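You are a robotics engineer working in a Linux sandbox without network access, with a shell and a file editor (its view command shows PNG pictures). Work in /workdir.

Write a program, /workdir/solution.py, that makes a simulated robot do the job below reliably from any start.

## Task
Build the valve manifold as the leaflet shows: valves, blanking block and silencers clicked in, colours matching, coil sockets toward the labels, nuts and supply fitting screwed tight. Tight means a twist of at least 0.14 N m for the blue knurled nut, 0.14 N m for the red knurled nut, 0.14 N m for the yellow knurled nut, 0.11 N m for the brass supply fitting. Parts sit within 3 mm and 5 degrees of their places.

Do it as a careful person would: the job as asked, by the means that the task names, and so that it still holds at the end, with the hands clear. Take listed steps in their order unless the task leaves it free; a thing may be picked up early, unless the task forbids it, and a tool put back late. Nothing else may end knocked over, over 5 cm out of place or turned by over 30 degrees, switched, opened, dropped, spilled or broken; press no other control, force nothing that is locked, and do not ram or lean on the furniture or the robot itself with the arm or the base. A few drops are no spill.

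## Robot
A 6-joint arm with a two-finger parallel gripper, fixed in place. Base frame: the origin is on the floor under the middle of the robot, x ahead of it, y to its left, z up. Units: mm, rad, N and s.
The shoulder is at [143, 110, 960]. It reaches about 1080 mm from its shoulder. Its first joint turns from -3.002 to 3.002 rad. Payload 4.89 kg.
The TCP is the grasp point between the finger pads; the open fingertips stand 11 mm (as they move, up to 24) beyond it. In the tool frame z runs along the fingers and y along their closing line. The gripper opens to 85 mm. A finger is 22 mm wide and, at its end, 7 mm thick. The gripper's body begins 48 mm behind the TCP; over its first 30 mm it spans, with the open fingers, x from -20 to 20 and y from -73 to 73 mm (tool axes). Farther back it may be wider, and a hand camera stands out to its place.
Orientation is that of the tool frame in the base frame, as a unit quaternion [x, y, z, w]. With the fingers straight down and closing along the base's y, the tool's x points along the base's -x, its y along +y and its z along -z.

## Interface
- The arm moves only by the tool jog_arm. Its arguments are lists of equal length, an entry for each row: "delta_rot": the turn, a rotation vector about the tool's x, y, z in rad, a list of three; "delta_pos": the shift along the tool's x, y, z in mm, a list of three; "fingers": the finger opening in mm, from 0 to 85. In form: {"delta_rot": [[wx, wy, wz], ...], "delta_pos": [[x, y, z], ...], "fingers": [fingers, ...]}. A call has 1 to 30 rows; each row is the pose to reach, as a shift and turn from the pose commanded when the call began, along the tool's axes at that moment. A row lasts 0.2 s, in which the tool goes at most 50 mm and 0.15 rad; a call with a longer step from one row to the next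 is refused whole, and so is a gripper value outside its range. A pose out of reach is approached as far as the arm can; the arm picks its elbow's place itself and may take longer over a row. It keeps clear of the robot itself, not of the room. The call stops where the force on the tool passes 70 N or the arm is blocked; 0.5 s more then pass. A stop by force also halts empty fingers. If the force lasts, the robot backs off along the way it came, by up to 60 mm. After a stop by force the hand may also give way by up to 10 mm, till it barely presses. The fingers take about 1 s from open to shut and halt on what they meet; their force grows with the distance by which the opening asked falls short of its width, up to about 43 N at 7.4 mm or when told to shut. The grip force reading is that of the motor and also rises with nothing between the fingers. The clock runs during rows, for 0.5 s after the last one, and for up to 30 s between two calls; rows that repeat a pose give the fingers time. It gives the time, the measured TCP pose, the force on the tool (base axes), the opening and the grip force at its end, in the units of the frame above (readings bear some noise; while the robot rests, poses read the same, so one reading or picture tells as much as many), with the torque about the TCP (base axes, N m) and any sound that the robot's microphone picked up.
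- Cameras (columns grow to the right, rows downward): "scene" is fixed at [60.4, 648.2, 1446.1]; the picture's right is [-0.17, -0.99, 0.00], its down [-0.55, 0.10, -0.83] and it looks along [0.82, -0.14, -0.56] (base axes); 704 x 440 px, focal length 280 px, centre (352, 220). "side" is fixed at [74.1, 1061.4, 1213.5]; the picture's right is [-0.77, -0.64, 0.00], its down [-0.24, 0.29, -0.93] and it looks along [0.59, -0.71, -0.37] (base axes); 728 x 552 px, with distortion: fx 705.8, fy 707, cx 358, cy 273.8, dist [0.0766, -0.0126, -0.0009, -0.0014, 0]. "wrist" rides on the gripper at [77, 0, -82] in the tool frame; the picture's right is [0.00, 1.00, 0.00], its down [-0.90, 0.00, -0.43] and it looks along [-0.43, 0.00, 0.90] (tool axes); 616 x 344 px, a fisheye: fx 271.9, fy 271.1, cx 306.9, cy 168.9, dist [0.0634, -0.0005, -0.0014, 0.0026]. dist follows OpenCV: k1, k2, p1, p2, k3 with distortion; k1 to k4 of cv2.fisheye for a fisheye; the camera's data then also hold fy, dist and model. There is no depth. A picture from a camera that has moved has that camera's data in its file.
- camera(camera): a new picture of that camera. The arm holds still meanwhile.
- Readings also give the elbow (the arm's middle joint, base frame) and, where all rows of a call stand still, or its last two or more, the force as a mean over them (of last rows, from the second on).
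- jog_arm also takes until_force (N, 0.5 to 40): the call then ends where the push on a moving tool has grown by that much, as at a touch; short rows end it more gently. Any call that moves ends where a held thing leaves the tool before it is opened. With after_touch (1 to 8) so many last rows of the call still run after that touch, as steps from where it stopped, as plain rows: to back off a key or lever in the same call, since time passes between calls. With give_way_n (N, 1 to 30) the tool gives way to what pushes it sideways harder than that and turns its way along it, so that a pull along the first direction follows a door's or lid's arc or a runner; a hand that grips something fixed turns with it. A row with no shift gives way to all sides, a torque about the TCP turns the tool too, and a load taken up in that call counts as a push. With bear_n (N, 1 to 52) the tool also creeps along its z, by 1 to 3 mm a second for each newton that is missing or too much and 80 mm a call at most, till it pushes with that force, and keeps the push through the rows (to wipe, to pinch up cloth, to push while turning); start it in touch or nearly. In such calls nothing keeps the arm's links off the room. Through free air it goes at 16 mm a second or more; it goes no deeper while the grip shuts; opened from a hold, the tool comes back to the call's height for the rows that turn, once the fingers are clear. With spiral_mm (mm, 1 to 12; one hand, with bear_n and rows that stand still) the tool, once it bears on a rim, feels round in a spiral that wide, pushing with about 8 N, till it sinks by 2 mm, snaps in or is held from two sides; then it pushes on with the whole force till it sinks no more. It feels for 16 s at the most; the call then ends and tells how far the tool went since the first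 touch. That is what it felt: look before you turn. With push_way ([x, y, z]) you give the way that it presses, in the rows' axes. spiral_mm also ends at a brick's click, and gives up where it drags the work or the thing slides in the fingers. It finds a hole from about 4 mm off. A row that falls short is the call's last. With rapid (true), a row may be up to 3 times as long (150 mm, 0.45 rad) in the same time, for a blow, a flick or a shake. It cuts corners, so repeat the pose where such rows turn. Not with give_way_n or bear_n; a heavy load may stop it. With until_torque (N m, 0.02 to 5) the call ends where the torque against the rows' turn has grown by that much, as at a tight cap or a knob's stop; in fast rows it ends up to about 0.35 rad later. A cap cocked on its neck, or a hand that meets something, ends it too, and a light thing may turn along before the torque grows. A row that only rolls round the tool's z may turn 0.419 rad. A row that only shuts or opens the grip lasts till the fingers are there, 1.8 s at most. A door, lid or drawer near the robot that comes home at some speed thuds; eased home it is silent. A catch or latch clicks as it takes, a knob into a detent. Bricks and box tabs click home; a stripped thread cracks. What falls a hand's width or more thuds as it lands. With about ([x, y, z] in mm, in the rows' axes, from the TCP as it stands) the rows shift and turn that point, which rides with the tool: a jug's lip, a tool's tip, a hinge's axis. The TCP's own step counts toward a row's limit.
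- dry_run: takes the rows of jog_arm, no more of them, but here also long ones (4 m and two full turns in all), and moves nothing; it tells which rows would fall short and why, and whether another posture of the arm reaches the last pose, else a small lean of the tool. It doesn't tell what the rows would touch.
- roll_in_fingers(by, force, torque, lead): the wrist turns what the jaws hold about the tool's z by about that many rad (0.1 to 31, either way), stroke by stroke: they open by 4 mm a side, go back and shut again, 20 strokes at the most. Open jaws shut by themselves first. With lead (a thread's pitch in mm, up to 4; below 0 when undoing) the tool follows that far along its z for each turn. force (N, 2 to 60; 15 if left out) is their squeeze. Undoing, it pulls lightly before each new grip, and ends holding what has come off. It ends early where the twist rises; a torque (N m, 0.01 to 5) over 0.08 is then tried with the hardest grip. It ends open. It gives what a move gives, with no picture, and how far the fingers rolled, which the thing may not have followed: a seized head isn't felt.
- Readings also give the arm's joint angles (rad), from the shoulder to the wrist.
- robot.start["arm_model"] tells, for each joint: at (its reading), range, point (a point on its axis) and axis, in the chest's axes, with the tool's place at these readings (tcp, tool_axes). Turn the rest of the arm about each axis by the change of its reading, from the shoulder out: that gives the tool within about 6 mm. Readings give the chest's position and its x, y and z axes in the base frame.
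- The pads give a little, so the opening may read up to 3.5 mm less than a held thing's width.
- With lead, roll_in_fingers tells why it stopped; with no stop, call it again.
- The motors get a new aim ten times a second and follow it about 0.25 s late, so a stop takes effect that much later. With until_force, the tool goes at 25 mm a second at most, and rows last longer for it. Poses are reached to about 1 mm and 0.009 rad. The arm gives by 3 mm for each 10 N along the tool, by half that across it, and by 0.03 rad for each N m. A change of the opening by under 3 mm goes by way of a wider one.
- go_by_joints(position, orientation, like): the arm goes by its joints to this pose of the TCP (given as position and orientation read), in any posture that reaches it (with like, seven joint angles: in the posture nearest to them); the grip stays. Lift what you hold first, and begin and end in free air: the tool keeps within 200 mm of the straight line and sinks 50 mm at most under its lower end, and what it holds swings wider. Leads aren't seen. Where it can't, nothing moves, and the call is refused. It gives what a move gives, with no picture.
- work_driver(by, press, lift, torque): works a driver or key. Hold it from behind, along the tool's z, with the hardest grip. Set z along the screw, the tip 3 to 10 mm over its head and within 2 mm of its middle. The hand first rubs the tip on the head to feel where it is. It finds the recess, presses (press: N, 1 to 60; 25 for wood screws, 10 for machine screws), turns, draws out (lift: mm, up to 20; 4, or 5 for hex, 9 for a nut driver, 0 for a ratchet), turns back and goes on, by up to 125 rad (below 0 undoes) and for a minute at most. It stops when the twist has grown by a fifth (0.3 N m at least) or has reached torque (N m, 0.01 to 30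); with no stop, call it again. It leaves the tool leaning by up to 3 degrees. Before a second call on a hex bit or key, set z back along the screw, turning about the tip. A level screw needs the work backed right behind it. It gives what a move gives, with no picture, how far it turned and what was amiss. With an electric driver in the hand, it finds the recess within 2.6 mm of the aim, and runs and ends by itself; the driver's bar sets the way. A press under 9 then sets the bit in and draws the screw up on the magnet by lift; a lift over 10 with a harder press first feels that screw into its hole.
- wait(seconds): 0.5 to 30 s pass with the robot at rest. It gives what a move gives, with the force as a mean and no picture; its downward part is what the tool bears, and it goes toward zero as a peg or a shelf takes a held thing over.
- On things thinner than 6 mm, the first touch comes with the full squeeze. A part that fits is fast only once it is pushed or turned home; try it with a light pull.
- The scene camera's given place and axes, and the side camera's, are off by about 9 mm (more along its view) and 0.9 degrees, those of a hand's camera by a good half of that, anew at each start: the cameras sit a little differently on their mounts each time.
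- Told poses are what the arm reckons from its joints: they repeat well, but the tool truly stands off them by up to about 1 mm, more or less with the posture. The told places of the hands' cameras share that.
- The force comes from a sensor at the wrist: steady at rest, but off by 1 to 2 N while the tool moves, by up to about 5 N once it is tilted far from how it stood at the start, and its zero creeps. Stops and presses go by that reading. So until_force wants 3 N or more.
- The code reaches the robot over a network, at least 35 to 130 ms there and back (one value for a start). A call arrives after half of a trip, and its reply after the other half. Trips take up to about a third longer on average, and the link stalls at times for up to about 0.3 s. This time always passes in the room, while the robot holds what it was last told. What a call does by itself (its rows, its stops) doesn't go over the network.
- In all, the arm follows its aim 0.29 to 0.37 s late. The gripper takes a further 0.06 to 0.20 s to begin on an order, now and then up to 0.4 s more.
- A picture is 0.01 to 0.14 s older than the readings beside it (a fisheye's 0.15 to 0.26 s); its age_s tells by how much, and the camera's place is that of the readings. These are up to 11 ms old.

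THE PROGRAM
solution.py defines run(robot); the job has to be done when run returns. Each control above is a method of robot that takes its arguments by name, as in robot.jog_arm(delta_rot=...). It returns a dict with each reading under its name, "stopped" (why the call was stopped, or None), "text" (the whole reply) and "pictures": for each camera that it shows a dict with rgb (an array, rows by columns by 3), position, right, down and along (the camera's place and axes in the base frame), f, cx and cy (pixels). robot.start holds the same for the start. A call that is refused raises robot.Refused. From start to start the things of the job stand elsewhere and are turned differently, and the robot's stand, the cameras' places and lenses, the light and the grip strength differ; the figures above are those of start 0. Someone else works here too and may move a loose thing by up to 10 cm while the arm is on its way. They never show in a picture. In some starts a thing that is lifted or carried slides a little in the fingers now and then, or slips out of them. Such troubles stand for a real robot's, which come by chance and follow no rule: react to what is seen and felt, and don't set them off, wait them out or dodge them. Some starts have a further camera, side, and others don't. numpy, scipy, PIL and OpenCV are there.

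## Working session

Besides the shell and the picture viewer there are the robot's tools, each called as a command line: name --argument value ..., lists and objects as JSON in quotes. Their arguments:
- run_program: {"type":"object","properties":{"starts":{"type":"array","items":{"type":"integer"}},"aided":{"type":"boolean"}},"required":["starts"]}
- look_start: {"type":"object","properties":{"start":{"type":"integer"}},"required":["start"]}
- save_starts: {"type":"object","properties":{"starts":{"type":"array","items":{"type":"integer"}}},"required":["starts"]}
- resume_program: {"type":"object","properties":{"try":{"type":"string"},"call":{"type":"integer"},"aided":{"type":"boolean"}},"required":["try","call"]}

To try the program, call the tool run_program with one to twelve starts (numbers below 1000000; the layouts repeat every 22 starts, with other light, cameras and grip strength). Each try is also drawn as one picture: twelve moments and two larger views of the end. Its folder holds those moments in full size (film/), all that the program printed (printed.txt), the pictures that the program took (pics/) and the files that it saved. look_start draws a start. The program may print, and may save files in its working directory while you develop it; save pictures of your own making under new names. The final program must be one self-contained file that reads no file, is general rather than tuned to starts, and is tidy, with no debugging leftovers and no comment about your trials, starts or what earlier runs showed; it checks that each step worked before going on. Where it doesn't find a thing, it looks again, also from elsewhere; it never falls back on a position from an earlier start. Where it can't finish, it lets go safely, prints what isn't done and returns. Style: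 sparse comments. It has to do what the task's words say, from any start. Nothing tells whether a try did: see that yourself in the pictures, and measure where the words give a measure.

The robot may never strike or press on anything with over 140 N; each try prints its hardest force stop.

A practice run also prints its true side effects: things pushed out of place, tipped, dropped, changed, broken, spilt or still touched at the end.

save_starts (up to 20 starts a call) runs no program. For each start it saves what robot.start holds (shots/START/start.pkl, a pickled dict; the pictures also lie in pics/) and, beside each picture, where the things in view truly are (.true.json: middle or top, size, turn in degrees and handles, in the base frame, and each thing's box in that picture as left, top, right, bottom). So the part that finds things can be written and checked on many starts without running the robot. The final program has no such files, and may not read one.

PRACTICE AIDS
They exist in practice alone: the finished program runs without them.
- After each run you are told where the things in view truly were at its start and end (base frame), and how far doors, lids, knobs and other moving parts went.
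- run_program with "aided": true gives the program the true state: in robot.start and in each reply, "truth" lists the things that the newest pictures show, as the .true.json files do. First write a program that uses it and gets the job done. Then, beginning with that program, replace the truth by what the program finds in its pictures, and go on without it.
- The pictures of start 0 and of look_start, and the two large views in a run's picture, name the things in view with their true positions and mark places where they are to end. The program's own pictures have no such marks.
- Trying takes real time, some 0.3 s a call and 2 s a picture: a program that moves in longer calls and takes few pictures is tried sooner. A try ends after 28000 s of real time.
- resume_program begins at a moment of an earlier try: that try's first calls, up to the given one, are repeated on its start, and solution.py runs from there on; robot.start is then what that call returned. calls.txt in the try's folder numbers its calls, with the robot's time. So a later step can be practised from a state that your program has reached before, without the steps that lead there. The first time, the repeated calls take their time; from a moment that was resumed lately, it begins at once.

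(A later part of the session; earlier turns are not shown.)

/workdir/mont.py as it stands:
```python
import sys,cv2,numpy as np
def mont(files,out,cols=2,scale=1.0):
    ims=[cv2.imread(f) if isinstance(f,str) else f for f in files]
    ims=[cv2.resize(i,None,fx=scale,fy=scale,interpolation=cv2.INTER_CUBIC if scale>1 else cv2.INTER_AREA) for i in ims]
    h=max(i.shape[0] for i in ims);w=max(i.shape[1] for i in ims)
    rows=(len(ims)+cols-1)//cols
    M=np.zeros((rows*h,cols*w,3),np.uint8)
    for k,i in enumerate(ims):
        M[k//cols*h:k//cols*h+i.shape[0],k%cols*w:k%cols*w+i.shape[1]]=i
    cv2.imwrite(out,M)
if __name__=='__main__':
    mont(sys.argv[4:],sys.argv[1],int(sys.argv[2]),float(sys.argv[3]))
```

```bash
cd /workdir && cat src/e_plan.py
```

```text
# ---------------------------------------------------------------- the kit and how to hold it

def kit():
    """The parts in the leaflet's order."""
    colours = {'blue': BLUE, 'red': RED, 'yellow': YELLOW}
    parts = [Part('supply fitting', FITTING, [CYAN, BRASS], (*SUPPLY, DECK - 8), 8, thread=5)]
    parts += [Part(f'{name} valve', valve(paint), [paint], (STATION[paint], 0, DECK), 6, clicks=True)
              for name, paint in colours.items()]
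    parts += [Part('blanking block', BLANK, [GREY, WHITE], (STATION[GREY], 0, DECK), 6, clicks=True)]
    parts += [Part(f'{name} silencer', SILENCER, [BRONZE], (*hole, DECK - 12), 12, clicks=True)
              for name, hole in zip(('rear', 'front'), EXHAUSTS)]
    parts += [Part(f'coil for the {name} valve', COIL, [BLACK], (STATION[paint], STEM_Y, DECK + 26), 38)
              for name, paint in colours.items()]
    parts += [Part(f'{name} nut', nut(paint), [paint], (STATION[paint], STEM_Y, DECK + 54), 10, thread=7)
              for name, paint in colours.items()]
    return parts


@functools.lru_cache(maxsize=None)
def grasps(shape):
    """The ways to hold a shape: tool poses in its frame, their widths and their costs."""
    is_round, centre, half, _ = shape.bodies[0]
    poses, widths, costs = [], [], []
    for k, axes in enumerate((turned(z=90), np.eye(4), turned(x=90))):
        if is_round and (k == 0 or k == 2 and len(shape.bodies) > 1):
            continue
        middle, width = centre.copy(), 2 * half[k]
        if k < 2 and not is_round:
            middle[k], width = shape.middle[k], shape.high[k] - shape.low[k]
        patch = half * ([0, 0, 1] if is_round and k == 1 else 1 - np.eye(3)[k])
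        contact = middle + lattice(1, 13, True) * patch
        fingers = hand_balls(width + 1.5)
        for pitch, aside, depth in itertools.product(range(0, 360, 15), (0, -6, 6, -12, 12, -20, 20),
                                                     (7, 5, 3, 1, -2, -5, -8)):
            G = shifted(axes @ turned(y=pitch), middle) @ frame([aside, 0, depth - fingertip(width)])
            x, _, z = carry(inverse(G), contact).T
            padded = (abs(x) < 10) & (z < fingertip(width) - 2)
            if (not padded.any() or np.hypot(np.ptp(x[padded]), np.ptp(z[padded])) < 5 or padded.mean() < 0.06
                    or (shape.distance(carry(G, fingers[:, :3])) - fingers[:, 3]).min() < 0):
                continue
            hold = min(np.ptp(z[padded]), 14) + min(np.ptp(x[padded]), 14)
            cost = (28 - hold) / 12 + abs(aside) / (4 if is_round else 20) + width / 50 + abs(depth - 5) / 20
            spins = [turned(z=a) @ G for a in range(0, 360, 15)] if is_round and k == 1 else [G, G @ turned(z=180)]
            poses += spins
            widths += [width] * len(spins)
            costs += [cost] * len(spins)
    return np.array(poses), np.array(widths), np.array(costs)


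def tilt(poses):
    return angle(poses[..., :3, 2], -UP)


def lowest(poses, balls):
    return (poses[..., 2, :3] @ balls[:, :3].T - balls[:, 3]).min(-1) + poses[..., 2, 3]


def cheapest(costs, extra, limit=np.inf):
    """The index with the least sum of cost and extra(indices), which is slow and never negative."""
    order = np.argsort(costs, kind='stable')
    best = None
    for start in range(0, len(order), 48):
        batch = order[start:start + 48]
        if costs[batch[0]] >= limit:
            break
        totals = costs[batch] + extra(batch)
        if totals.min() < limit:
            best, limit = batch[totals.argmin()], totals.min()
    return best


Plan = collections.namedtuple('Plan', 'grasp width opening target blockers')


class Scene:
    """What is known of the bench, and moves that keep clear of it."""

    def __init__(self, kinematics):
        self.kinematics = kinematics
        self.bench = None
        self.fixtures = []
        self.parts = kit()

    def things(self, but=None):
        return [thing for thing in self.fixtures + self.parts if thing.pose is not None and thing is not but]

    def parts_seated(self):
        return [part for part in self.parts if part.done]

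    def ground(self, step, centre=None, reach=np.inf):
        """A grid on the part of the bench where things may lie."""
        x, y = (0, 0) if centre is None else carry(inverse(self.bench), centre)[:2]
        xs, ys = np.arange(-565, 566, step), np.arange(-260, 331, step)
        xs, ys = np.meshgrid(xs[abs(xs - np.clip(x, -500, 500)) < reach], ys[abs(ys - np.clip(y, -200, 270)) < reach])
        return carry(self.bench, np.dstack([xs, ys, 0 * xs]))

    def gaps(self, poses, balls, things):
        """For each thing and tool pose, the room left between them; none if out of reach."""
        ease, _, links = self.kinematics.check(poses)
        centres = np.concatenate([carry(poses, balls[:, :3]), links], 1)
        radii = np.broadcast_to(np.r_[balls[:, 3], np.full(links.shape[1], 55)], centres.shape[:2])
        gaps = []
        for thing in things + [Thing('room', KEEP_OUT, pose=self.bench)]:
            shape, local = thing.shape, carry(inverse(thing.pose), centres)
            gap = norm(np.maximum(abs(local - shape.middle) - (shape.high - shape.middle), 0)) - radii
            near = gap < 15
            gap[near] = shape.distance(local[near]) - radii[near]
            gaps.append(gap.min(1))
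        gaps[-1][ease < 0] = -99
        return np.array(gaps)

    def crowding(self, poses, openings, things, least=1.7):
        """For each thing and pose, the cost of the hand's coming in there. Loose parts could give way."""
        gaps = np.full((len(things) + 1, len(poses)), np.inf)
        for opening, back in openings:
            for value in np.unique(opening):
                some = np.broadcast_to(opening, len(poses)) == value
                gaps[:, some] = np.minimum(gaps[:, some], self.gaps(poses[some] @ frame(-back * UP),
                                                                    hand_balls(value), things))
        barred = [20 if isinstance(thing, Part) and not thing.done else np.inf for thing in things] + [np.inf]
        return np.where(gaps < least, np.array(barred)[:, None], 1.5 * np.maximum(1 - gaps / 8, 0) ** 2)

    def awkward(self, poses):
        ease, roll, _ = self.kinematics.check(poses)
        return np.where(ease > 0.02, tilt(poses) / 25 + abs(roll) / 5 + 4 * np.maximum(0.25 - ease, 0), np.inf)

    def pick(self, part, extra, then=None, limit=np.inf):
        """The best grasp of a part as it lies. extra and then(indices) add the costs of what follows."""
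        poses, widths, costs = grasps(part.shape)
        tools, things = part.pose @ poses, self.things(part)
        costs = costs + extra + self.awkward(tools) + np.where(tilt(tools) < 62, 0, np.inf)
        spare = np.repeat([14, 9, 6], len(poses))

        def crowding(batch):
            i, opening = batch % len(poses), widths[batch % len(poses)] + spare[batch]
            cost = self.crowding(tools[i], [(widths[i], 0), (opening, 0), (opening, 15), (opening, 35)], things)
            return cost + (then(i) if then else 0)

        best = cheapest(np.tile(costs, 3) + (14 - spare) ** 2 / 30, lambda batch: crowding(batch).sum(0), limit)
        if best is not None:
            blockers = [thing for thing, cost in zip(things, crowding(np.array([best]))) if cost[0] >= 20]
            i = best % len(poses)
            return Plan(poses[i], widths[i], widths[i] + spare[best], None, blockers)

    def plan_fitting(self, part):
        """A grasp from straight above with which a standing part can go to its seat, if there is one."""
        if part.pose[2, 2] < 0.9999:
            return None
        poses, widths, _ = grasps(part.shape)
        things, seat = self.things(part), self.bench @ part.seat
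        square = (tilt(poses) < 1) & (widths < 30) & (norm(poses[:, :2, 3]) < (0.1 if part.shape.round else 99))
        body = carry(seat, part.shape.edge)
        covered = np.array([20.0 * (isinstance(thing, Part) and not thing.done and thing.distance(body).min() < 4)
                            for thing in things] + [0])[:, None]

        def seated(G, width):
            return self.crowding(seat @ G, [(width, 0), (width + 10, 0), (width + 10, 20)], things) + covered

        if not part.shape.round:
            plan = self.pick(part, np.where(square, self.awkward(seat @ poses), np.inf),
                             lambda i: seated(poses[i], widths[i]))
            return plan and plan._replace(target=seat)

        spins = np.array([turned(z=a) for a in range(0, 360, 15)])

        @functools.lru_cache(maxsize=None)
        def around(z):
            i = np.flatnonzero(square & (poses[:, 2, 3] == z))[0]
            cost = seated(spins @ poses[i], widths[i])
            handy = cost.sum(0) + self.awkward(seat @ spins @ poses[i])
            if part.thread:
                cost = cost[:, self.kinematics.check(seat @ spins @ poses[i])[0] > 0].max(1, initial=0)
            else:
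                cost = cost[:, handy.argmin()]
            return cost + (0 if handy.min() < np.inf else np.inf), seat @ spins[handy.argmin()] @ poses[i]

        plan = self.pick(part, np.where(square, 0, np.inf),
                         lambda i: np.array([around(z)[0] for z in poses[i, 2, 3]]).T)
        return plan and plan._replace(target=around(plan.grasp[2, 3])[1] @ inverse(plan.grasp))

    def plan_move(self, part):
        """A grasp and a free spot that leave the part standing, or else nearer to that."""
        poses, widths, _ = grasps(part.shape)
        lying = part.pose[2, :3]
        for limit in (19, np.inf):
            for rest in sorted(part.rests, key=lambda rest: (-round(rest[2, 2]), -rest[2, :3] @ lying)):
                if rest[2, 2] < 0.5 and lying[2] > -0.5 and rest[2, :3] @ lying < 0.7:
                    continue
                rest = posed(part.shape, rest, UP * height(part.shape, rest))
                tools = rest @ poses
                room = np.zeros(len(poses))
                for width in np.unique(widths):
                    room[widths == width] = lowest(tools[widths == width], hand_balls(width))
                extra = tilt(tools) / 25 + np.where((room > 1.7) & (tilt(tools) < 58), 0, np.inf)
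                plan = self.pick(part, extra, limit=limit)
                target = plan and self.spot(part, rest, plan)
                if target is not None:
                    return plan._replace(target=target)
        raise Failed(f'no way to take hold of the {part.name}')

    def spot(self, part, rest, plan):
        """A pose on free, even ground to which the hand can bring a part."""
        things, points = self.things(part), self.ground(10)
        levels = level(things, points)
        even = (cv2.dilate(levels, np.ones((3, 3))) + cv2.dilate(-levels, np.ones((3, 3))) < 0.5) & (levels < TABLE + 5)
        even[:3] = even[-1] = even[:, :6] = even[:, -6:] = False
        room = 10 * cv2.distanceTransform(even.astype(np.uint8), cv2.DIST_L2, 5) + 5 - part.shape.radius
        out = norm(points[..., :2] - self.kinematics.base[:2])
        costs = (np.maximum(55 - room, 0) / 10 + norm(points - part.middle) / 300
                 + norm(points - self.bench[:3, 3]) / 300 + np.maximum(out - 750, 0) / 30)
        usable = (room > 12) & (np.indices(room.shape) % 2 == 0).all(0)
        points[..., 2] = levels
        turns = np.array([turned(z=a) @ rest for a in range(0, 360, 30)])
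        targets = np.concatenate([shifted(turns, point) for point in points[usable]] or [np.zeros((0, 4, 4))])
        tools = targets @ plan.grasp
        openings = [(plan.width, 0), (plan.width + 14, 0), (plan.width + 14, 30)]
        best = cheapest(np.repeat(costs[usable], len(turns)) + self.awkward(tools),
                        lambda batch: 3 * self.crowding(tools[batch], openings, things).sum(0), 50)
        return None if best is None else targets[best]

    def raised(self, T, z):
        """The pose brought up to a height, and drawn in as far as the arm needs."""
        T = shifted(T, UP * max(z - T[2, 3], 0))
        inward = unit((self.kinematics.base - T[:3, 3]) * [1, 1, 0])
        options = shifted(np.tile(T, (30, 1, 1)), np.outer(np.arange(30) * 8, inward))
        return options[np.argmax(self.kinematics.check(options)[0] > 0.015)]

    def route(self, A, B, balls, new_balls, but=None):
        """The corners of a clear way between two poses: up, across (maybe by the front) and down."""
        things, both = self.things(but), np.vstack([balls, new_balls])

        def upright(low, high, balls):
            gaps = self.gaps(np.array([low] + line(low, high, 10)), balls, things)
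            return (gaps > np.minimum(gaps[:, :1] - 1, 8)).all()

        floor = TABLE + 80 + max(T[2, 3] - lowest(T, both) for T in (A, B))
        front = shifted(self.bench @ turned(z=90) @ HAND_DOWN, self.bench[:3, 1] * -130)
        for rise, detour in sorted(itertools.product((0, 20, 45, 80, 130, 200, 280), (0, 100)), key=sum):
            z = max(floor, min(A[2, 3], B[2, 3])) + rise
            corners = [self.raised(T, z) for T in ([A, front, B] if detour else [A, B])]
            across = np.concatenate([self.kinematics.arc(a, b, 15) for a, b in zip(corners, corners[1:])])
            if (self.gaps(across, both, things).min() > 10
                    and upright(A, corners[0], balls) and upright(B, corners[-1], new_balls)):
                return corners
        raise Failed('no clear way for the hand')

    def viewpoint(self, point, earlier, but):
        """A hand pose that shows a point from near by, and from another side than the earlier views."""
        sides = np.array(list(itertools.product(range(0, 360, 20), (15, 30, 45), (170, 200, 240, 300, 370))))
        poses = np.array([turned(z=heading) @ HAND_DOWN for heading in sides[:, 0]])
        slant = np.radians(sides[:, 1])
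        rays = -poses[:, :3, 0] * np.sin(slant)[:, None] - UP * np.cos(slant)[:, None]
        eyes = point - rays * sides[:, 2:]
        poses = shifted(poses, eyes - poses[:, :3, :3] @ CAMERA_AT)
        costs = sides[:, 2] / 100 + abs(sides[:, 1] - 30) / 40 + self.awkward(poses)
        costs += np.where(lowest(poses, hand_balls(85)) > TABLE + 76, 0, np.inf)
        for view in earlier:
            costs += np.maximum(42 - angle(rays, point - view.eye), 0) / 10
        around = point + lattice(7, 2, True)
        for thing in self.things(but):
            back = inverse(thing.pose)
            costs += 3 * thing.shape.hides(carry(back, around) + 0 * eyes[:, None], carry(back, eyes)[:, None]).mean(1)
        best = cheapest(costs, lambda batch: np.where(
            self.gaps(poses[batch], hand_balls(85), self.things()).min(0) > 14, 0, np.inf))
        if best is None:
            raise Failed('no place to look from')
        return poses[best]
```

```bash
cd /workdir && cat src/f_job.py; cat dev/spy.py dev/lib.py dev/t15.py
```

```text
# ---------------------------------------------------------------- the job

# Camera places in the manifold's frame and the ways it faces there.
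SURVEY = [(-420, -20, 300, 0), (-190, -20, 300, 0), (-110, -10, 220, 20), (40, -20, 300, 0),
          (290, -20, 300, 0), (60, -90, 230, 90), (420, -20, 300, 180), (190, -20, 300, 180),
          (110, -30, 220, 160), (-40, -20, 300, 180), (-290, -20, 300, 180), (-60, -70, 230, 90)]
SECOND_SURVEY = [(x, y, 230, 90) for y, way in ((-230, 1), (10, -1)) for x in (-420, -210, 0, 210, 420)[::way]]
FOUND = 0.2
TORQUE = 0.2
LEAD = 1.25


class Builder:
    def __init__(self, robot):
        self.robot = robot
        self.arm = Arm(robot)
        self.scene = Scene(self.arm.kinematics)
        self.mount = np.zeros(6)
        self.held = None
        self.grip = None

    # Moving and looking

    def look(self):
        return View(self.arm.picture(), self.mount, self.arm.pose, self.arm.width)

    def travel(self, B, opening=None):
        arm, A = self.arm, self.arm.pose
        if self.held:
            edge = carry(self.grip, self.held.shape.edge[::2])
            balls = new_balls = np.vstack([hand_balls(round(arm.width)), np.c_[edge, np.zeros(len(edge))]])
        else:
            balls, new_balls = hand_balls(round(arm.width)), hand_balls(opening)
        corners = self.scene.route(A, B, balls, new_balls, self.held)
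        up = line(A, corners[0], 20) + corners[:1]
        across = [T for a, b in zip(corners, corners[1:]) for T in self.arm.kinematics.arc(a, b, 32 if self.held else 44)]
        across += corners[-1:] * max(1, 0 if self.held else int(abs(opening - arm.width) / 12) - len(across))
        arm.follow(up + across + line(corners[-1], B, 20), [arm.opening] * len(up) + [0 if self.held else opening])

    def survey(self, stops):
        bench, views = self.scene.bench, []
        for *eye, heading in stops:
            T = turn_of(bench) @ turned(z=heading) @ HAND_DOWN
            T = shifted(T, carry(bench, np.array(eye)) - T[:3, :3] @ CAMERA_AT)
            try:
                self.travel(self.scene.raised(T, 0), 85)
            except Failed:
                continue
            views.append(self.look())
        return views

    def get_bearings(self):
        """Finds the manifold, fits the camera's mount on it, and finds everything else on the bench."""
        arm, scene = self.arm, self.scene
        rough = find_manifold([View(picture) for picture in self.robot.start['pictures'].values()])
        for swing in np.radians([0, 40, -40, 80, -80]):
            if rough is None:
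                T = shifted(frame(turn=swing * UP) @ shifted(HAND_DOWN, [520, 0, 0]), 1200 * UP)
                arm.move(scene.raised(arm.pose, 1200))
                arm.follow(arm.kinematics.arc(arm.pose, T, 44))
                rough = find_manifold([self.look()])
        if rough is None:
            raise Failed('the manifold was not found')
        scene.bench = rough
        scene.fixtures = [Thing('not yet seen', Shape([box(1150, 300, 0, 290, MIXED, y=300)], 500), pose=rough)]
        views = self.survey(SURVEY)
        nearer = find_manifold(views)
        self.mount, scene.bench = calibrate(views, rough if nearer is None else nearer)
        for view in views:
            view.remount(self.mount)

        scene.fixtures = [Thing('bench', BENCH, pose=scene.bench), Thing('manifold', MANIFOLD, pose=scene.bench)]
        for thing in (Thing('cream tray', tray(190, 150, CREAM), [CREAM]),
                      Thing('black tray', tray(170, 210, SLATE), [SLATE]),
                      Thing('white block', Shape([box(160, 40, 0, 18, WHITE)], 6), [WHITE])):
            self.locate(thing, views, scene.ground(10))
            scene.fixtures.append(thing)
        leaflet = find_leaflet(views, scene.things(), scene.bench)
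        if leaflet is None:
            raise Failed('the leaflet was not found')
        scene.fixtures += [Thing('leaflet', LEAFLET, pose=leaflet),
                           Thing('its prop', LEAFLET_PROP, pose=leaflet @ turned(x=LEAFLET_LEAN))]
        self.find_missing(views)

    def locate(self, thing, views, points):
        merit, T = find(thing, views, self.scene.things(thing), points)
        thing.pose = T if merit > FOUND else None
        return merit > FOUND

    def find_missing(self, views, points=None):
        for part in sorted(self.scene.parts, key=lambda part: -part.shape.radius):
            if part.pose is None:
                self.locate(part, views, self.scene.ground(5) if points is None else points)

    def forget_moved(self, views, but=None):
        """Drops the poses of loose parts that these views should show and don't."""
        for part in self.scene.parts:
            if part.pose is not None and not part.done and part is not but:
                near = [view for view in sights(views, part.middle, 4) if norm(view.eye - part.middle) < 400]
                if near and match(part, near, self.scene.things(part), part.middle, [turn_of(part.pose)],
                                  lattice(2, 3), 32)[1] < -0.15:
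                    part.pose = None

    def inspect(self, part):
        """Finds out from near by how a part lies; looks all over the bench if it has gone."""
        scene = self.scene
        for stops in (SURVEY, SECOND_SURVEY, SURVEY):
            if part.pose is None:
                views = self.survey(stops)
                self.forget_moved(views)
                self.find_missing(views)
            views = []
            while part.pose is not None and len(views) < 6:
                place = part.middle
                for _ in range(1 if views else 2):
                    self.travel(scene.viewpoint(place, views, part), 85)
                    views.append(self.look())
                around = scene.ground(4, place, 150)
                if not self.locate(part, views, around):
                    views = []
                    self.locate(part, [self.look()], around)
                elif norm(part.middle - place) > 25:
                    views = []
                elif abs(part.pose[2, :3]).max() > 0.9999 or len(views) > 2:
                    self.forget_moved(views, part)
                    self.find_missing(views, around)
                    return
        raise Failed(f'the {part.name} was not found')

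    # Handling

    def clear_of(self, part, T, opening):
        """The pose drawn back along the fingers till the hand is above the part."""
        top = carry(part.pose, part.shape.edge)[:, 2].max()
        return T @ frame(UP * max(top + 12 - lowest(T, hand_balls(opening)), 0) / T[2, 2])

    def take(self, part, plan):
        arm = self.arm
        self.travel(self.clear_of(part, part.pose @ plan.grasp, plan.opening), plan.opening)
        _, merit, T = judge(part, part.pose, [self.look()], self.scene.things(part))
        if merit < 0.6 * FOUND or norm(carry(T, part.shape.middle) - part.middle) > 3:
            raise Failed(f'the {part.name} is not where it was')
        part.pose = T
        T = part.pose @ plan.grasp
        above = self.clear_of(part, T, plan.opening)
        arm.align(above)
        if arm.feel(T, 4, 4) and norm(arm.pose[:3, 3] - T[:3, 3]) > 2:
            arm.move(above)
            raise Failed(f'the fingers met something on their way to the {part.name}')
        arm.grip(*np.arange(plan.opening, max(plan.width - 8, 0), -3.5), 0)
        if not -3.6 < arm.width - plan.width < 1.5:
            arm.grip(plan.opening)
            arm.move(above)
            raise Failed(f'the fingers missed the {part.name}')
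        grip = inverse(plan.grasp)
        off = carry(inverse(arm.pose), part.middle) - carry(grip, part.shape.middle)
        self.held, self.grip = part, shifted(grip, off * [1, 0, 1])

    def slide(self, view):
        """How far the held part seems to have slid down the fingers, and how far it has swung in them."""
        part, hand = self.held, self.arm.pose
        T = hand @ self.grip
        middle = carry(T, part.shape.middle)
        across = unit(np.cross(hand[:3, 1], view.eye - middle))
        moves = np.array([[*across, 0, 0, 0], [*hand[:3, 1], 0, 0, 0], [0, 0, 0, *hand[:3, 1]]])
        seen, share = fit(part.shape, T, [view], [], moves, (8, 5, 3, 2))
        return (carry(seen, part.shape.middle) - middle) @ across, np.degrees(norm(turn_between(T, seen))), share

    def let_go(self, spare):
        arm, part = self.arm, self.held
        part.pose, opening = arm.pose @ self.grip, round(arm.width + spare)
        arm.grip(*np.arange(arm.width - 3, opening - 3, 3.5), opening)
        self.held = None
        return opening

    def put_down(self, target):
        arm, part = self.arm, self.held
        T = target @ inverse(self.grip)
        self.travel(shifted(T, 14 * UP))
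        print('   slide', self.slide(self.look()))
        arm.feel(shifted(T, 4 * UP), 4, 2) or arm.feel(shifted(T, -6 * UP), 4, 0.7)
        opening = self.let_go(14)
        arm.move(self.clear_of(part, arm.pose, opening), 12)
        part.pose = target

    def move_aside(self, part, plan, depth=0):
        if plan.blockers:
            if depth > 1:
                raise Failed(f'the {part.name} is hemmed in')
            self.inspect(plan.blockers[0])
            return self.move_aside(plan.blockers[0], self.scene.plan_move(plan.blockers[0]), depth + 1)
        self.take(part, plan)
        self.put_down(plan.target)

    def insert(self, part, seat):
        """Pushes the held part on to its guide, as far as it goes without turning."""
        arm = self.arm
        T = seat @ inverse(self.grip)
        self.travel(shifted(T, UP * (part.entry + 14)))
        view = self.look()
        print('   slide', self.slide(view))
        deck, share = fit(MANIFOLD_TOP, self.scene.bench, [view], self.scene.parts_seated(), FLAT, (3, 2))
        off = carry(deck, part.seat[:3, 3]) - seat[:3, 3]
        print('   deck', off.round(2), round(share, 2))
        T = shifted(T, UP * part.thread)
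        arm.align(shifted(T, UP * (part.entry - part.thread + 4)))
        arm.sounds = ''
        arm.feel(shifted(T, -4 * UP), 5, 1.2)
        print('   first touch', (arm.pose[:3, 3] - T[:3, 3]).round(2), arm.sounds, arm.reading['ft_force'])
        if arm.pose[2, 3] - T[2, 3] > 1.3:
            arm.jog([arm.pose] * 3, bear_n=10, spiral_mm=3)
            print('   spiral', (arm.pose[:3, 3] - T[:3, 3]).round(2), arm.sounds, arm.reading['stopped'])
            arm.feel(shifted(arm.pose, UP * (T[2, 3] - 4 - arm.pose[2, 3])), 8, 1.2)
        if part.clicks and 'snap' not in arm.sounds:
            arm.feel(shifted(arm.pose, -8 * UP), 18, 1)
            print('   press', (arm.pose[:3, 3] - T[:3, 3]).round(2), arm.sounds)
        if arm.pose[2, 3] - T[2, 3] > 1.5:
            raise Failed(f'the {part.name} did not go in')
        if part.clicks and not arm.feel(shifted(arm.pose, 4 * UP), 4, 0.7):
            raise Failed(f'the {part.name} did not click in')

    def tighten(self, part):
        arm, rolled = self.arm, 0
        for _ in range(5):
            stopped = arm.note(self.robot.roll_in_fingers(by=31, force=15, lead=LEAD, torque=TORQUE))
            arm.opening = arm.width
            rolled += arm.reading['fingers rolled']
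            print('   roll', rolled, stopped, arm.pose[:3, 3].round(1))
            if stopped:
                break
        if not stopped or 'torque asked for' not in stopped:
            raise Failed(f'the {part.name} did not get tight')

    def sits(self, part, views):
        """Whether the pictures show the part in its seat."""
        seat = self.scene.bench @ part.seat
        _, merit, T = judge(part, seat, views, self.scene.things(part), FREE[:3] if len(views) > 1 else FREE[2:3])
        print('   sits', part.name, round(merit, 2), (T[:3, 3] - seat[:3, 3]).round(1))
        return merit > 0.5 * FOUND and norm(T[:3, 3] - seat[:3, 3]) < 2

    def work_on(self, part):
        """One step toward fitting a part."""
        arm, scene = self.arm, self.scene
        self.inspect(part)
        plan = scene.plan_fitting(part)
        if plan is None or plan.blockers:
            return self.move_aside(part, plan or scene.plan_move(part))
        self.take(part, plan)
        self.insert(part, plan.target)
        if part.thread:
            self.held = None
            self.tighten(part)
        else:
            self.let_go(10)
        part.pose = scene.bench @ part.seat
        arm.move(self.clear_of(part, arm.pose, round(arm.width)), 12)
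        part.done = self.sits(part, [self.look()])

    def recover(self):
        arm, part = self.arm, self.held
        if part is None:
            return
        part.pose = arm.pose @ self.grip
        if arm.width < 8:
            self.held = None
            arm.note(self.robot.wait(seconds=2))
            part.pose = shifted(part.pose, UP * (TABLE + 15 - part.middle[2]))
            return
        rest = max(part.rests, key=lambda rest: rest[2, :3] @ part.pose[2, :3])
        rest = posed(part.shape, rest, UP * height(part.shape, rest))
        self.put_down(self.scene.spot(part, rest, Plan(inverse(self.grip), round(arm.width), None, None, [])))

    def install(self, part):
        for _ in range(8):
            try:
                self.work_on(part)
            except Failed as trouble:
                print(trouble)
                self.recover()
            if part.done:
                print(f'{part.name} fitted')
                return
        raise Failed(f'gave up on the {part.name}')


def run(robot):
    builder = Builder(robot)
    try:
        builder.get_bearings()
        for part in builder.scene.parts:
            builder.install(part)
        builder.survey(SURVEY[-1:])
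    except Failed as trouble:
        print(trouble)


# ---- development spy
import pickle as _pk, time as _tm
np.set_printoptions(legacy='1.25', suppress=True, precision=2)
_LOG = dict(views=[], truth=[])
_KEY = {'fitting': 'supply', 'valve': 'air valve', 'blanking': 'blanking', 'silencer': 'silencer', 'coil': 'solenoid', 'nut': 'knurled'}


def _true(part, at):
    w = part.name.split()
    key = 'solenoid' if w[0] == 'coil' else 'blanking' if w[0] == 'blanking' else _KEY[w[-1]]
    if key in ('air valve', 'knurled'):
        key = w[0] + ' ' + key
    c = [t for t in _LOG['truth'] if key in t['name']]
    if not c:
        return ''
    t = min(c, key=lambda t: norm(t['centre'] - at))
    return 'TRUE-est %s yaw %s tilt %s' % ((t['centre'] - at).round(1), t['yaw'], t['tilt'])


def _look(self):
    r = self.robot.camera(camera='wrist')
    class R:
        def camera(s, camera): return r
    rob, self.arm.robot = self.arm.robot, R()
    v = _look0(self)
    self.arm.robot = rob
    _LOG['truth'] = r.get('truth') or []
    _LOG['views'].append(dict(pic=r['pictures']['wrist'], hand=v.hand, w=v.opening, truth=r.get('truth'), mount=self.mount, bench=self.scene.bench,
        things=[(t.name, t.pose, getattr(t, 'done', None)) for t in self.scene.fixtures + self.scene.parts],
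        held=self.held and self.held.name, grip=self.grip, tag=_tag[-1]))
    with open('views.pkl', 'ab') as f:
        _pk.dump(_LOG['views'].pop(), f)
    _n[0] += 1
    if self.held:
        print('   held', _true(self.held, carry(self.arm.pose @ self.grip, self.held.shape.middle)))
    return v


_tag, _n = [''], [0]
_look0, Builder.look = Builder.look, _look


def _wrap(cls, name, after):
    f = getattr(cls, name)
    def g(self, *a, **k):
        _tag.append(name); t = _tm.process_time()
        try:
            r = f(self, *a, **k)
        finally:
            _tag.pop()
        after(self, a, r, _tm.process_time() - t)
        return r
    setattr(cls, name, g)


def _pose(p):
    return 'none' if p.pose is None else '%s yaw %.1f tilt %.1f %s' % (p.middle.round(1), np.degrees(np.arctan2(p.pose[1, 0], p.pose[0, 0])), angle(p.pose[:3, 2], UP), _true(p, p.middle))


def _plan(name):
    return lambda s, a, r, t: print('  ', name, r and ('tilt %.0f' % tilt(a[0].pose @ r.grasp), r.grasp[:3, 3].round(), r.width, r.opening, r.target[:3, 3].round(), 'tilt %.0f' % tilt(r.target @ r.grasp), [b.name for b in r.blockers]), 'cpu %.1f' % t)


_wrap(Builder, 'inspect', lambda s, a, r, t: print('[v%d t%.0f] %s:' % (_n[0], s.arm.reading['time_s'], a[0].name), _pose(a[0]), 'cpu %.1f' % t))
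_wrap(Builder, 'get_bearings', lambda s, a, r, t: print('missing', [p.name for p in s.scene.fixtures + s.scene.parts if p.pose is None], 'cpu %.1f' % t))
_wrap(Builder, 'take', lambda s, a, r, t: print('   took', _pose(a[0]), s.arm.width))
for _k in ('insert', 'put_down', 'survey', 'sits'):
    _wrap(Builder, _k, lambda *a: None)
_wrap(Scene, 'plan_fitting', _plan('fit'))
_wrap(Scene, 'plan_move', _plan('move'))
import pickle,json,glob,time,sys,os
sys.path.insert(0,'/workdir')
from mont import mont
exec(''.join(open(f).read() for f in sorted(glob.glob('/workdir/src/[a-z]_*.py'))))
SURVEYS={int(f.split('start')[1].split('/')[0]):f for f in sorted(glob.glob('/workdir/runs/*/survey.pkl'))}
def truths(d):
    seen={}
    for s in d['shots']:
        for t in s['truth']: seen[(t['name'],tuple(t['centre']))]=t
    return list(seen.values())
def yaw_of(T): return np.degrees(np.arctan2(T[1,0],T[0,0]))
# offline: get_bearings on recorded survey, then plans for all parts
exec(open('dev/lib.py').read())
exec(open('dev/spy.py').read().replace("Builder.look = Builder.look, _look","Builder.look = Builder.look, Builder.look"))
class R: pass
for s in map(int,sys.argv[1:]):
    d=pickle.load(open(SURVEYS[s],'rb')); r=R(); r.start=d['start']; _LOG['truth']=truths(d)
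    B=Builder(r); B.survey=lambda stops:[View(x['pic'],hand=x['hand']) for x in d['shots']]
    print('==',s); B.get_bearings(); S=B.scene
    pickle.dump(S,open(f'/tmp/scene{s}.pkl','wb')) if 0 else None
    for p in S.parts:
        if p.pose is None: continue
        import io,contextlib
        o=io.StringIO()
        with contextlib.redirect_stdout(o):
            print(p.name,_pose(p))
            try:
                pl=S.plan_fitting(p); odd=pl is None or pl.blockers or pl.opening-pl.width<14
                pl=pl or S.plan_move(p)
                A=S.viewpoint(p.middle,[],p); H=B.clear_of(p,p.pose@pl.grasp,pl.opening)
                S.route(A,H,hand_balls(85),hand_balls(pl.opening))
                S.route(p.pose@pl.grasp,shifted(pl.target@pl.grasp,UP*(p.entry+14)),hand_balls(pl.width),hand_balls(pl.width),p)
            except Failed as e: print('FAILED',e); odd=True
        if odd or len(sys.argv)<3: print(o.getvalue(),end='')
        p.pose=S.bench@p.seat; p.done=True
```

```bash
cd /workdir; ls runs start0/pics; cat dev/t11.py dev/t12.py; cat tt.py mont.py
```

```text
runs:
003_start17
004_start17
005_start17
006_start17
007_start17
008_start17
009_start17
010_start17
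011_start17
012_start17
013_start0
013_start11
014_start1
014_start10
014_start13
014_start15
014_start16
014_start18
014_start19
014_start2
014_start20
014_start3
014_start4
014_start6

start0/pics:
000_scene.json
000_scene.png
000_side.json
000_side.png
000_wrist.json
000_wrist.png
exec(open('dev/lib.py').read())
cal=pickle.load(open('dev/cal.pkl','rb'))
BOX_RESTS=[np.eye(4),turned(y=90),turned(y=-90),turned(x=90),turned(x=-90),turned(x=180)]
ROUND_RESTS=[np.eye(4),turned(x=90),turned(x=180)]
def things():
    L=[Thing('cream coil tray',tray(190,150,CREAM),[CREAM]),Thing('leaflet',LEAFLET),Thing('black valve tray',tray(170,210,SLATE),[SLATE]),Thing('white fitting block',Shape([box(160,40,0,18,WHITE)],6),[WHITE])]
    C=dict(blue=BLUE,red=RED,yellow=YELLOW)
    L+=[Thing(n+' air valve',valve(p),[p],BOX_RESTS) for n,p in C.items()]
    L+=[Thing(n+' knurled nut',nut(p),[p],ROUND_RESTS[:2]) for n,p in C.items()]
    L+=[Thing('black solenoid coil',COIL,[BLACK],BOX_RESTS) for _ in range(3)]
    L+=[Thing('grey blanking block',BLANK,[GREY],BOX_RESTS)]+[Thing('bronze silencer',SILENCER,[BRONZE],ROUND_RESTS) for _ in range(2)]+[Thing('brass supply fitting',FITTING,[CYAN,BRASS],ROUND_RESTS)]
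    return L
def draw(v,ths,k=2):
    im=cv2.resize(v.rgb[...,::-1],None,fx=k,fy=k,interpolation=cv2.INTER_CUBIC)
    for t in ths:
        if t.pose is None or t.shape is BENCH: continue
        p=carry(t.pose,t.shape.outline(carry(inverse(t.pose),v.eye))[0])
        for q in v.project(p): cv2.circle(im,tuple(np.clip(np.rint((q+.5)*k-.5),-9,9999).astype(int).tolist()),1 if k>2 else 0,(255,0,255),-1)
    return im
np.set_printoptions(legacy='1.25',suppress=True)
if __name__=='__main__':
  for s in map(int,sys.argv[1:]):
    d=pickle.load(open(SURVEYS[s],'rb')); mount,M,Mt=cal[s]; tr=truths(d)
    V=[View(x['pic'],mount,hand=x['hand']) for x in d['shots']]
    known=[Thing('bench',BENCH,pose=M),Thing('manifold',MANIFOLD,pose=M)]
    print('==',s)
    for t in things():
        t0=time.time()
        if t.name=='leaflet':
            T=find_leaflet(V,known,M); R=[(0,T,0)]
            for lean in ():
                print(lean,fit(LEAFLET,T@turned(x=LEAFLET_LEAN-lean),V,known,FLAT,(8,5,3,2))[1])
        else:
            step=max(5,t.shape.radius/10)
            xs,ys=np.meshgrid(np.arange(-560,560,step),np.arange(-260,380,step))
            P=carry(M,np.dstack([xs,ys,0*xs+height(t.shape,t.rests[0])+2]))
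            R=find(t,V,known,P)
            if not R: print(t.name,'none'); continue
            T=R[0][1]
        t.pose=T; known.append(t)
        mid=carry(Mt@inverse(M),t.middle)
        c=[x for x in tr if x['name']==t.name]
        if c:
            x=min(c,key=lambda x:norm(x['centre']-mid)); err=(mid-x['centre']).round(1); dy=0 if t.shape.round else (yaw_of(T)-x['yaw']+180)%360-180
            if 'tray' in t.name or 'white' in t.name: dy=(dy+90)%180-90
            bad=norm(err)>2.5 or abs(dy)>4
            nxt=[r for r in R[1:] if min(norm(y['centre']-carry(Mt@inverse(M)@r[1],t.shape.middle)) for y in c)>15]
            if (bad and t.name!='leaflet') or len(sys.argv)<3 or (R[0][0]<0.35 and t.name!='leaflet') or (nxt and nxt[0][0]>0.6*R[0][0]): print(t.name[:14].ljust(14),err,round(dy,1),'tilt',x['tilt'],'m %.2f'%R[0][0],R[0][2],'next',nxt and ('%.2f'%nxt[0][0],nxt[0][2],carry(inverse(M)@nxt[0][1],t.shape.middle).round()),round(time.time()-t0,1))
    mont([draw(V[i],known) for i in (1,3,7,9)],f'v/s{s}.png',2,0.8)
__name__='x'
exec(open('dev/t11.py').read())
def crops(V,p,r=45,k=4,ths=()):
    out=[]
    for v in sights(V,p,6):
        c=v.project(p); R=int(r*272/norm(p-v.eye)); im=draw(v,ths,k)
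        im=cv2.copyMakeBorder(im,600,600,600,600,0); c=(c*k+600).astype(int)
        out.append(cv2.resize(im[c[1]-R*k:c[1]+R*k,c[0]-R*k:c[0]+R*k],(300,300)))
    return out+[np.zeros((300,300,3),np.uint8)]*(6-len(out))
out=[]
for s,p in ((20,[693,304,760]),(19,[770,-291,750]),(3,[521,401,772]),(6,[733,144,758])):
    d=pickle.load(open(SURVEYS[s],'rb')); mount,M,Mt=cal[s]
    V=[View(x['pic'],mount,hand=x['hand']) for x in d['shots']]
    out+=crops(V,np.array(p,float),ths=[Thing('m',MANIFOLD,pose=M)])
mont(out,'v/a.png',6)
import json,glob,pickle,sys
for s in map(int,sys.argv[1:]):
    d=pickle.load(open(f'shots/{s}/start.pkl','rb'))
    print('==',s,d['position'],d['orientation'],d['chest position'],d['chest axes'][0],list(d['pictures']))
    seen={}
    for f in glob.glob(f'shots/{s}/pics/*.true.json'):
        for t in json.load(open(f))['things']:
            seen[(t['name'],tuple(t['centre']))]=t
    for k in sorted(seen):
        t=seen[k]
        print('  ',t['name'][:22].ljust(22),t['centre'],t['yaw'],'tilt',t['tilt'],t['foot_top_z'], {a:b for a,b in t.items() if a not in('name','centre','yaw','tilt','foot_top_z','box','size')} or '')
import sys,cv2,numpy as np
def mont(files,out,cols=2,scale=1.0):
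    ims=[cv2.imread(f) if isinstance(f,str) else f for f in files]
    ims=[cv2.resize(i,None,fx=scale,fy=scale,interpolation=cv2.INTER_CUBIC if scale>1 else cv2.INTER_AREA) for i in ims]
    h=max(i.shape[0] for i in ims);w=max(i.shape[1] for i in ims)
    rows=(len(ims)+cols-1)//cols
    M=np.zeros((rows*h,cols*w,3),np.uint8)
    for k,i in enumerate(ims):
        M[k//cols*h:k//cols*h+i.shape[0],k%cols*w:k%cols*w+i.shape[1]]=i
    cv2.imwrite(out,M)
if __name__=='__main__':
    mont(sys.argv[4:],sys.argv[1],int(sys.argv[2]),float(sys.argv[3]))
```

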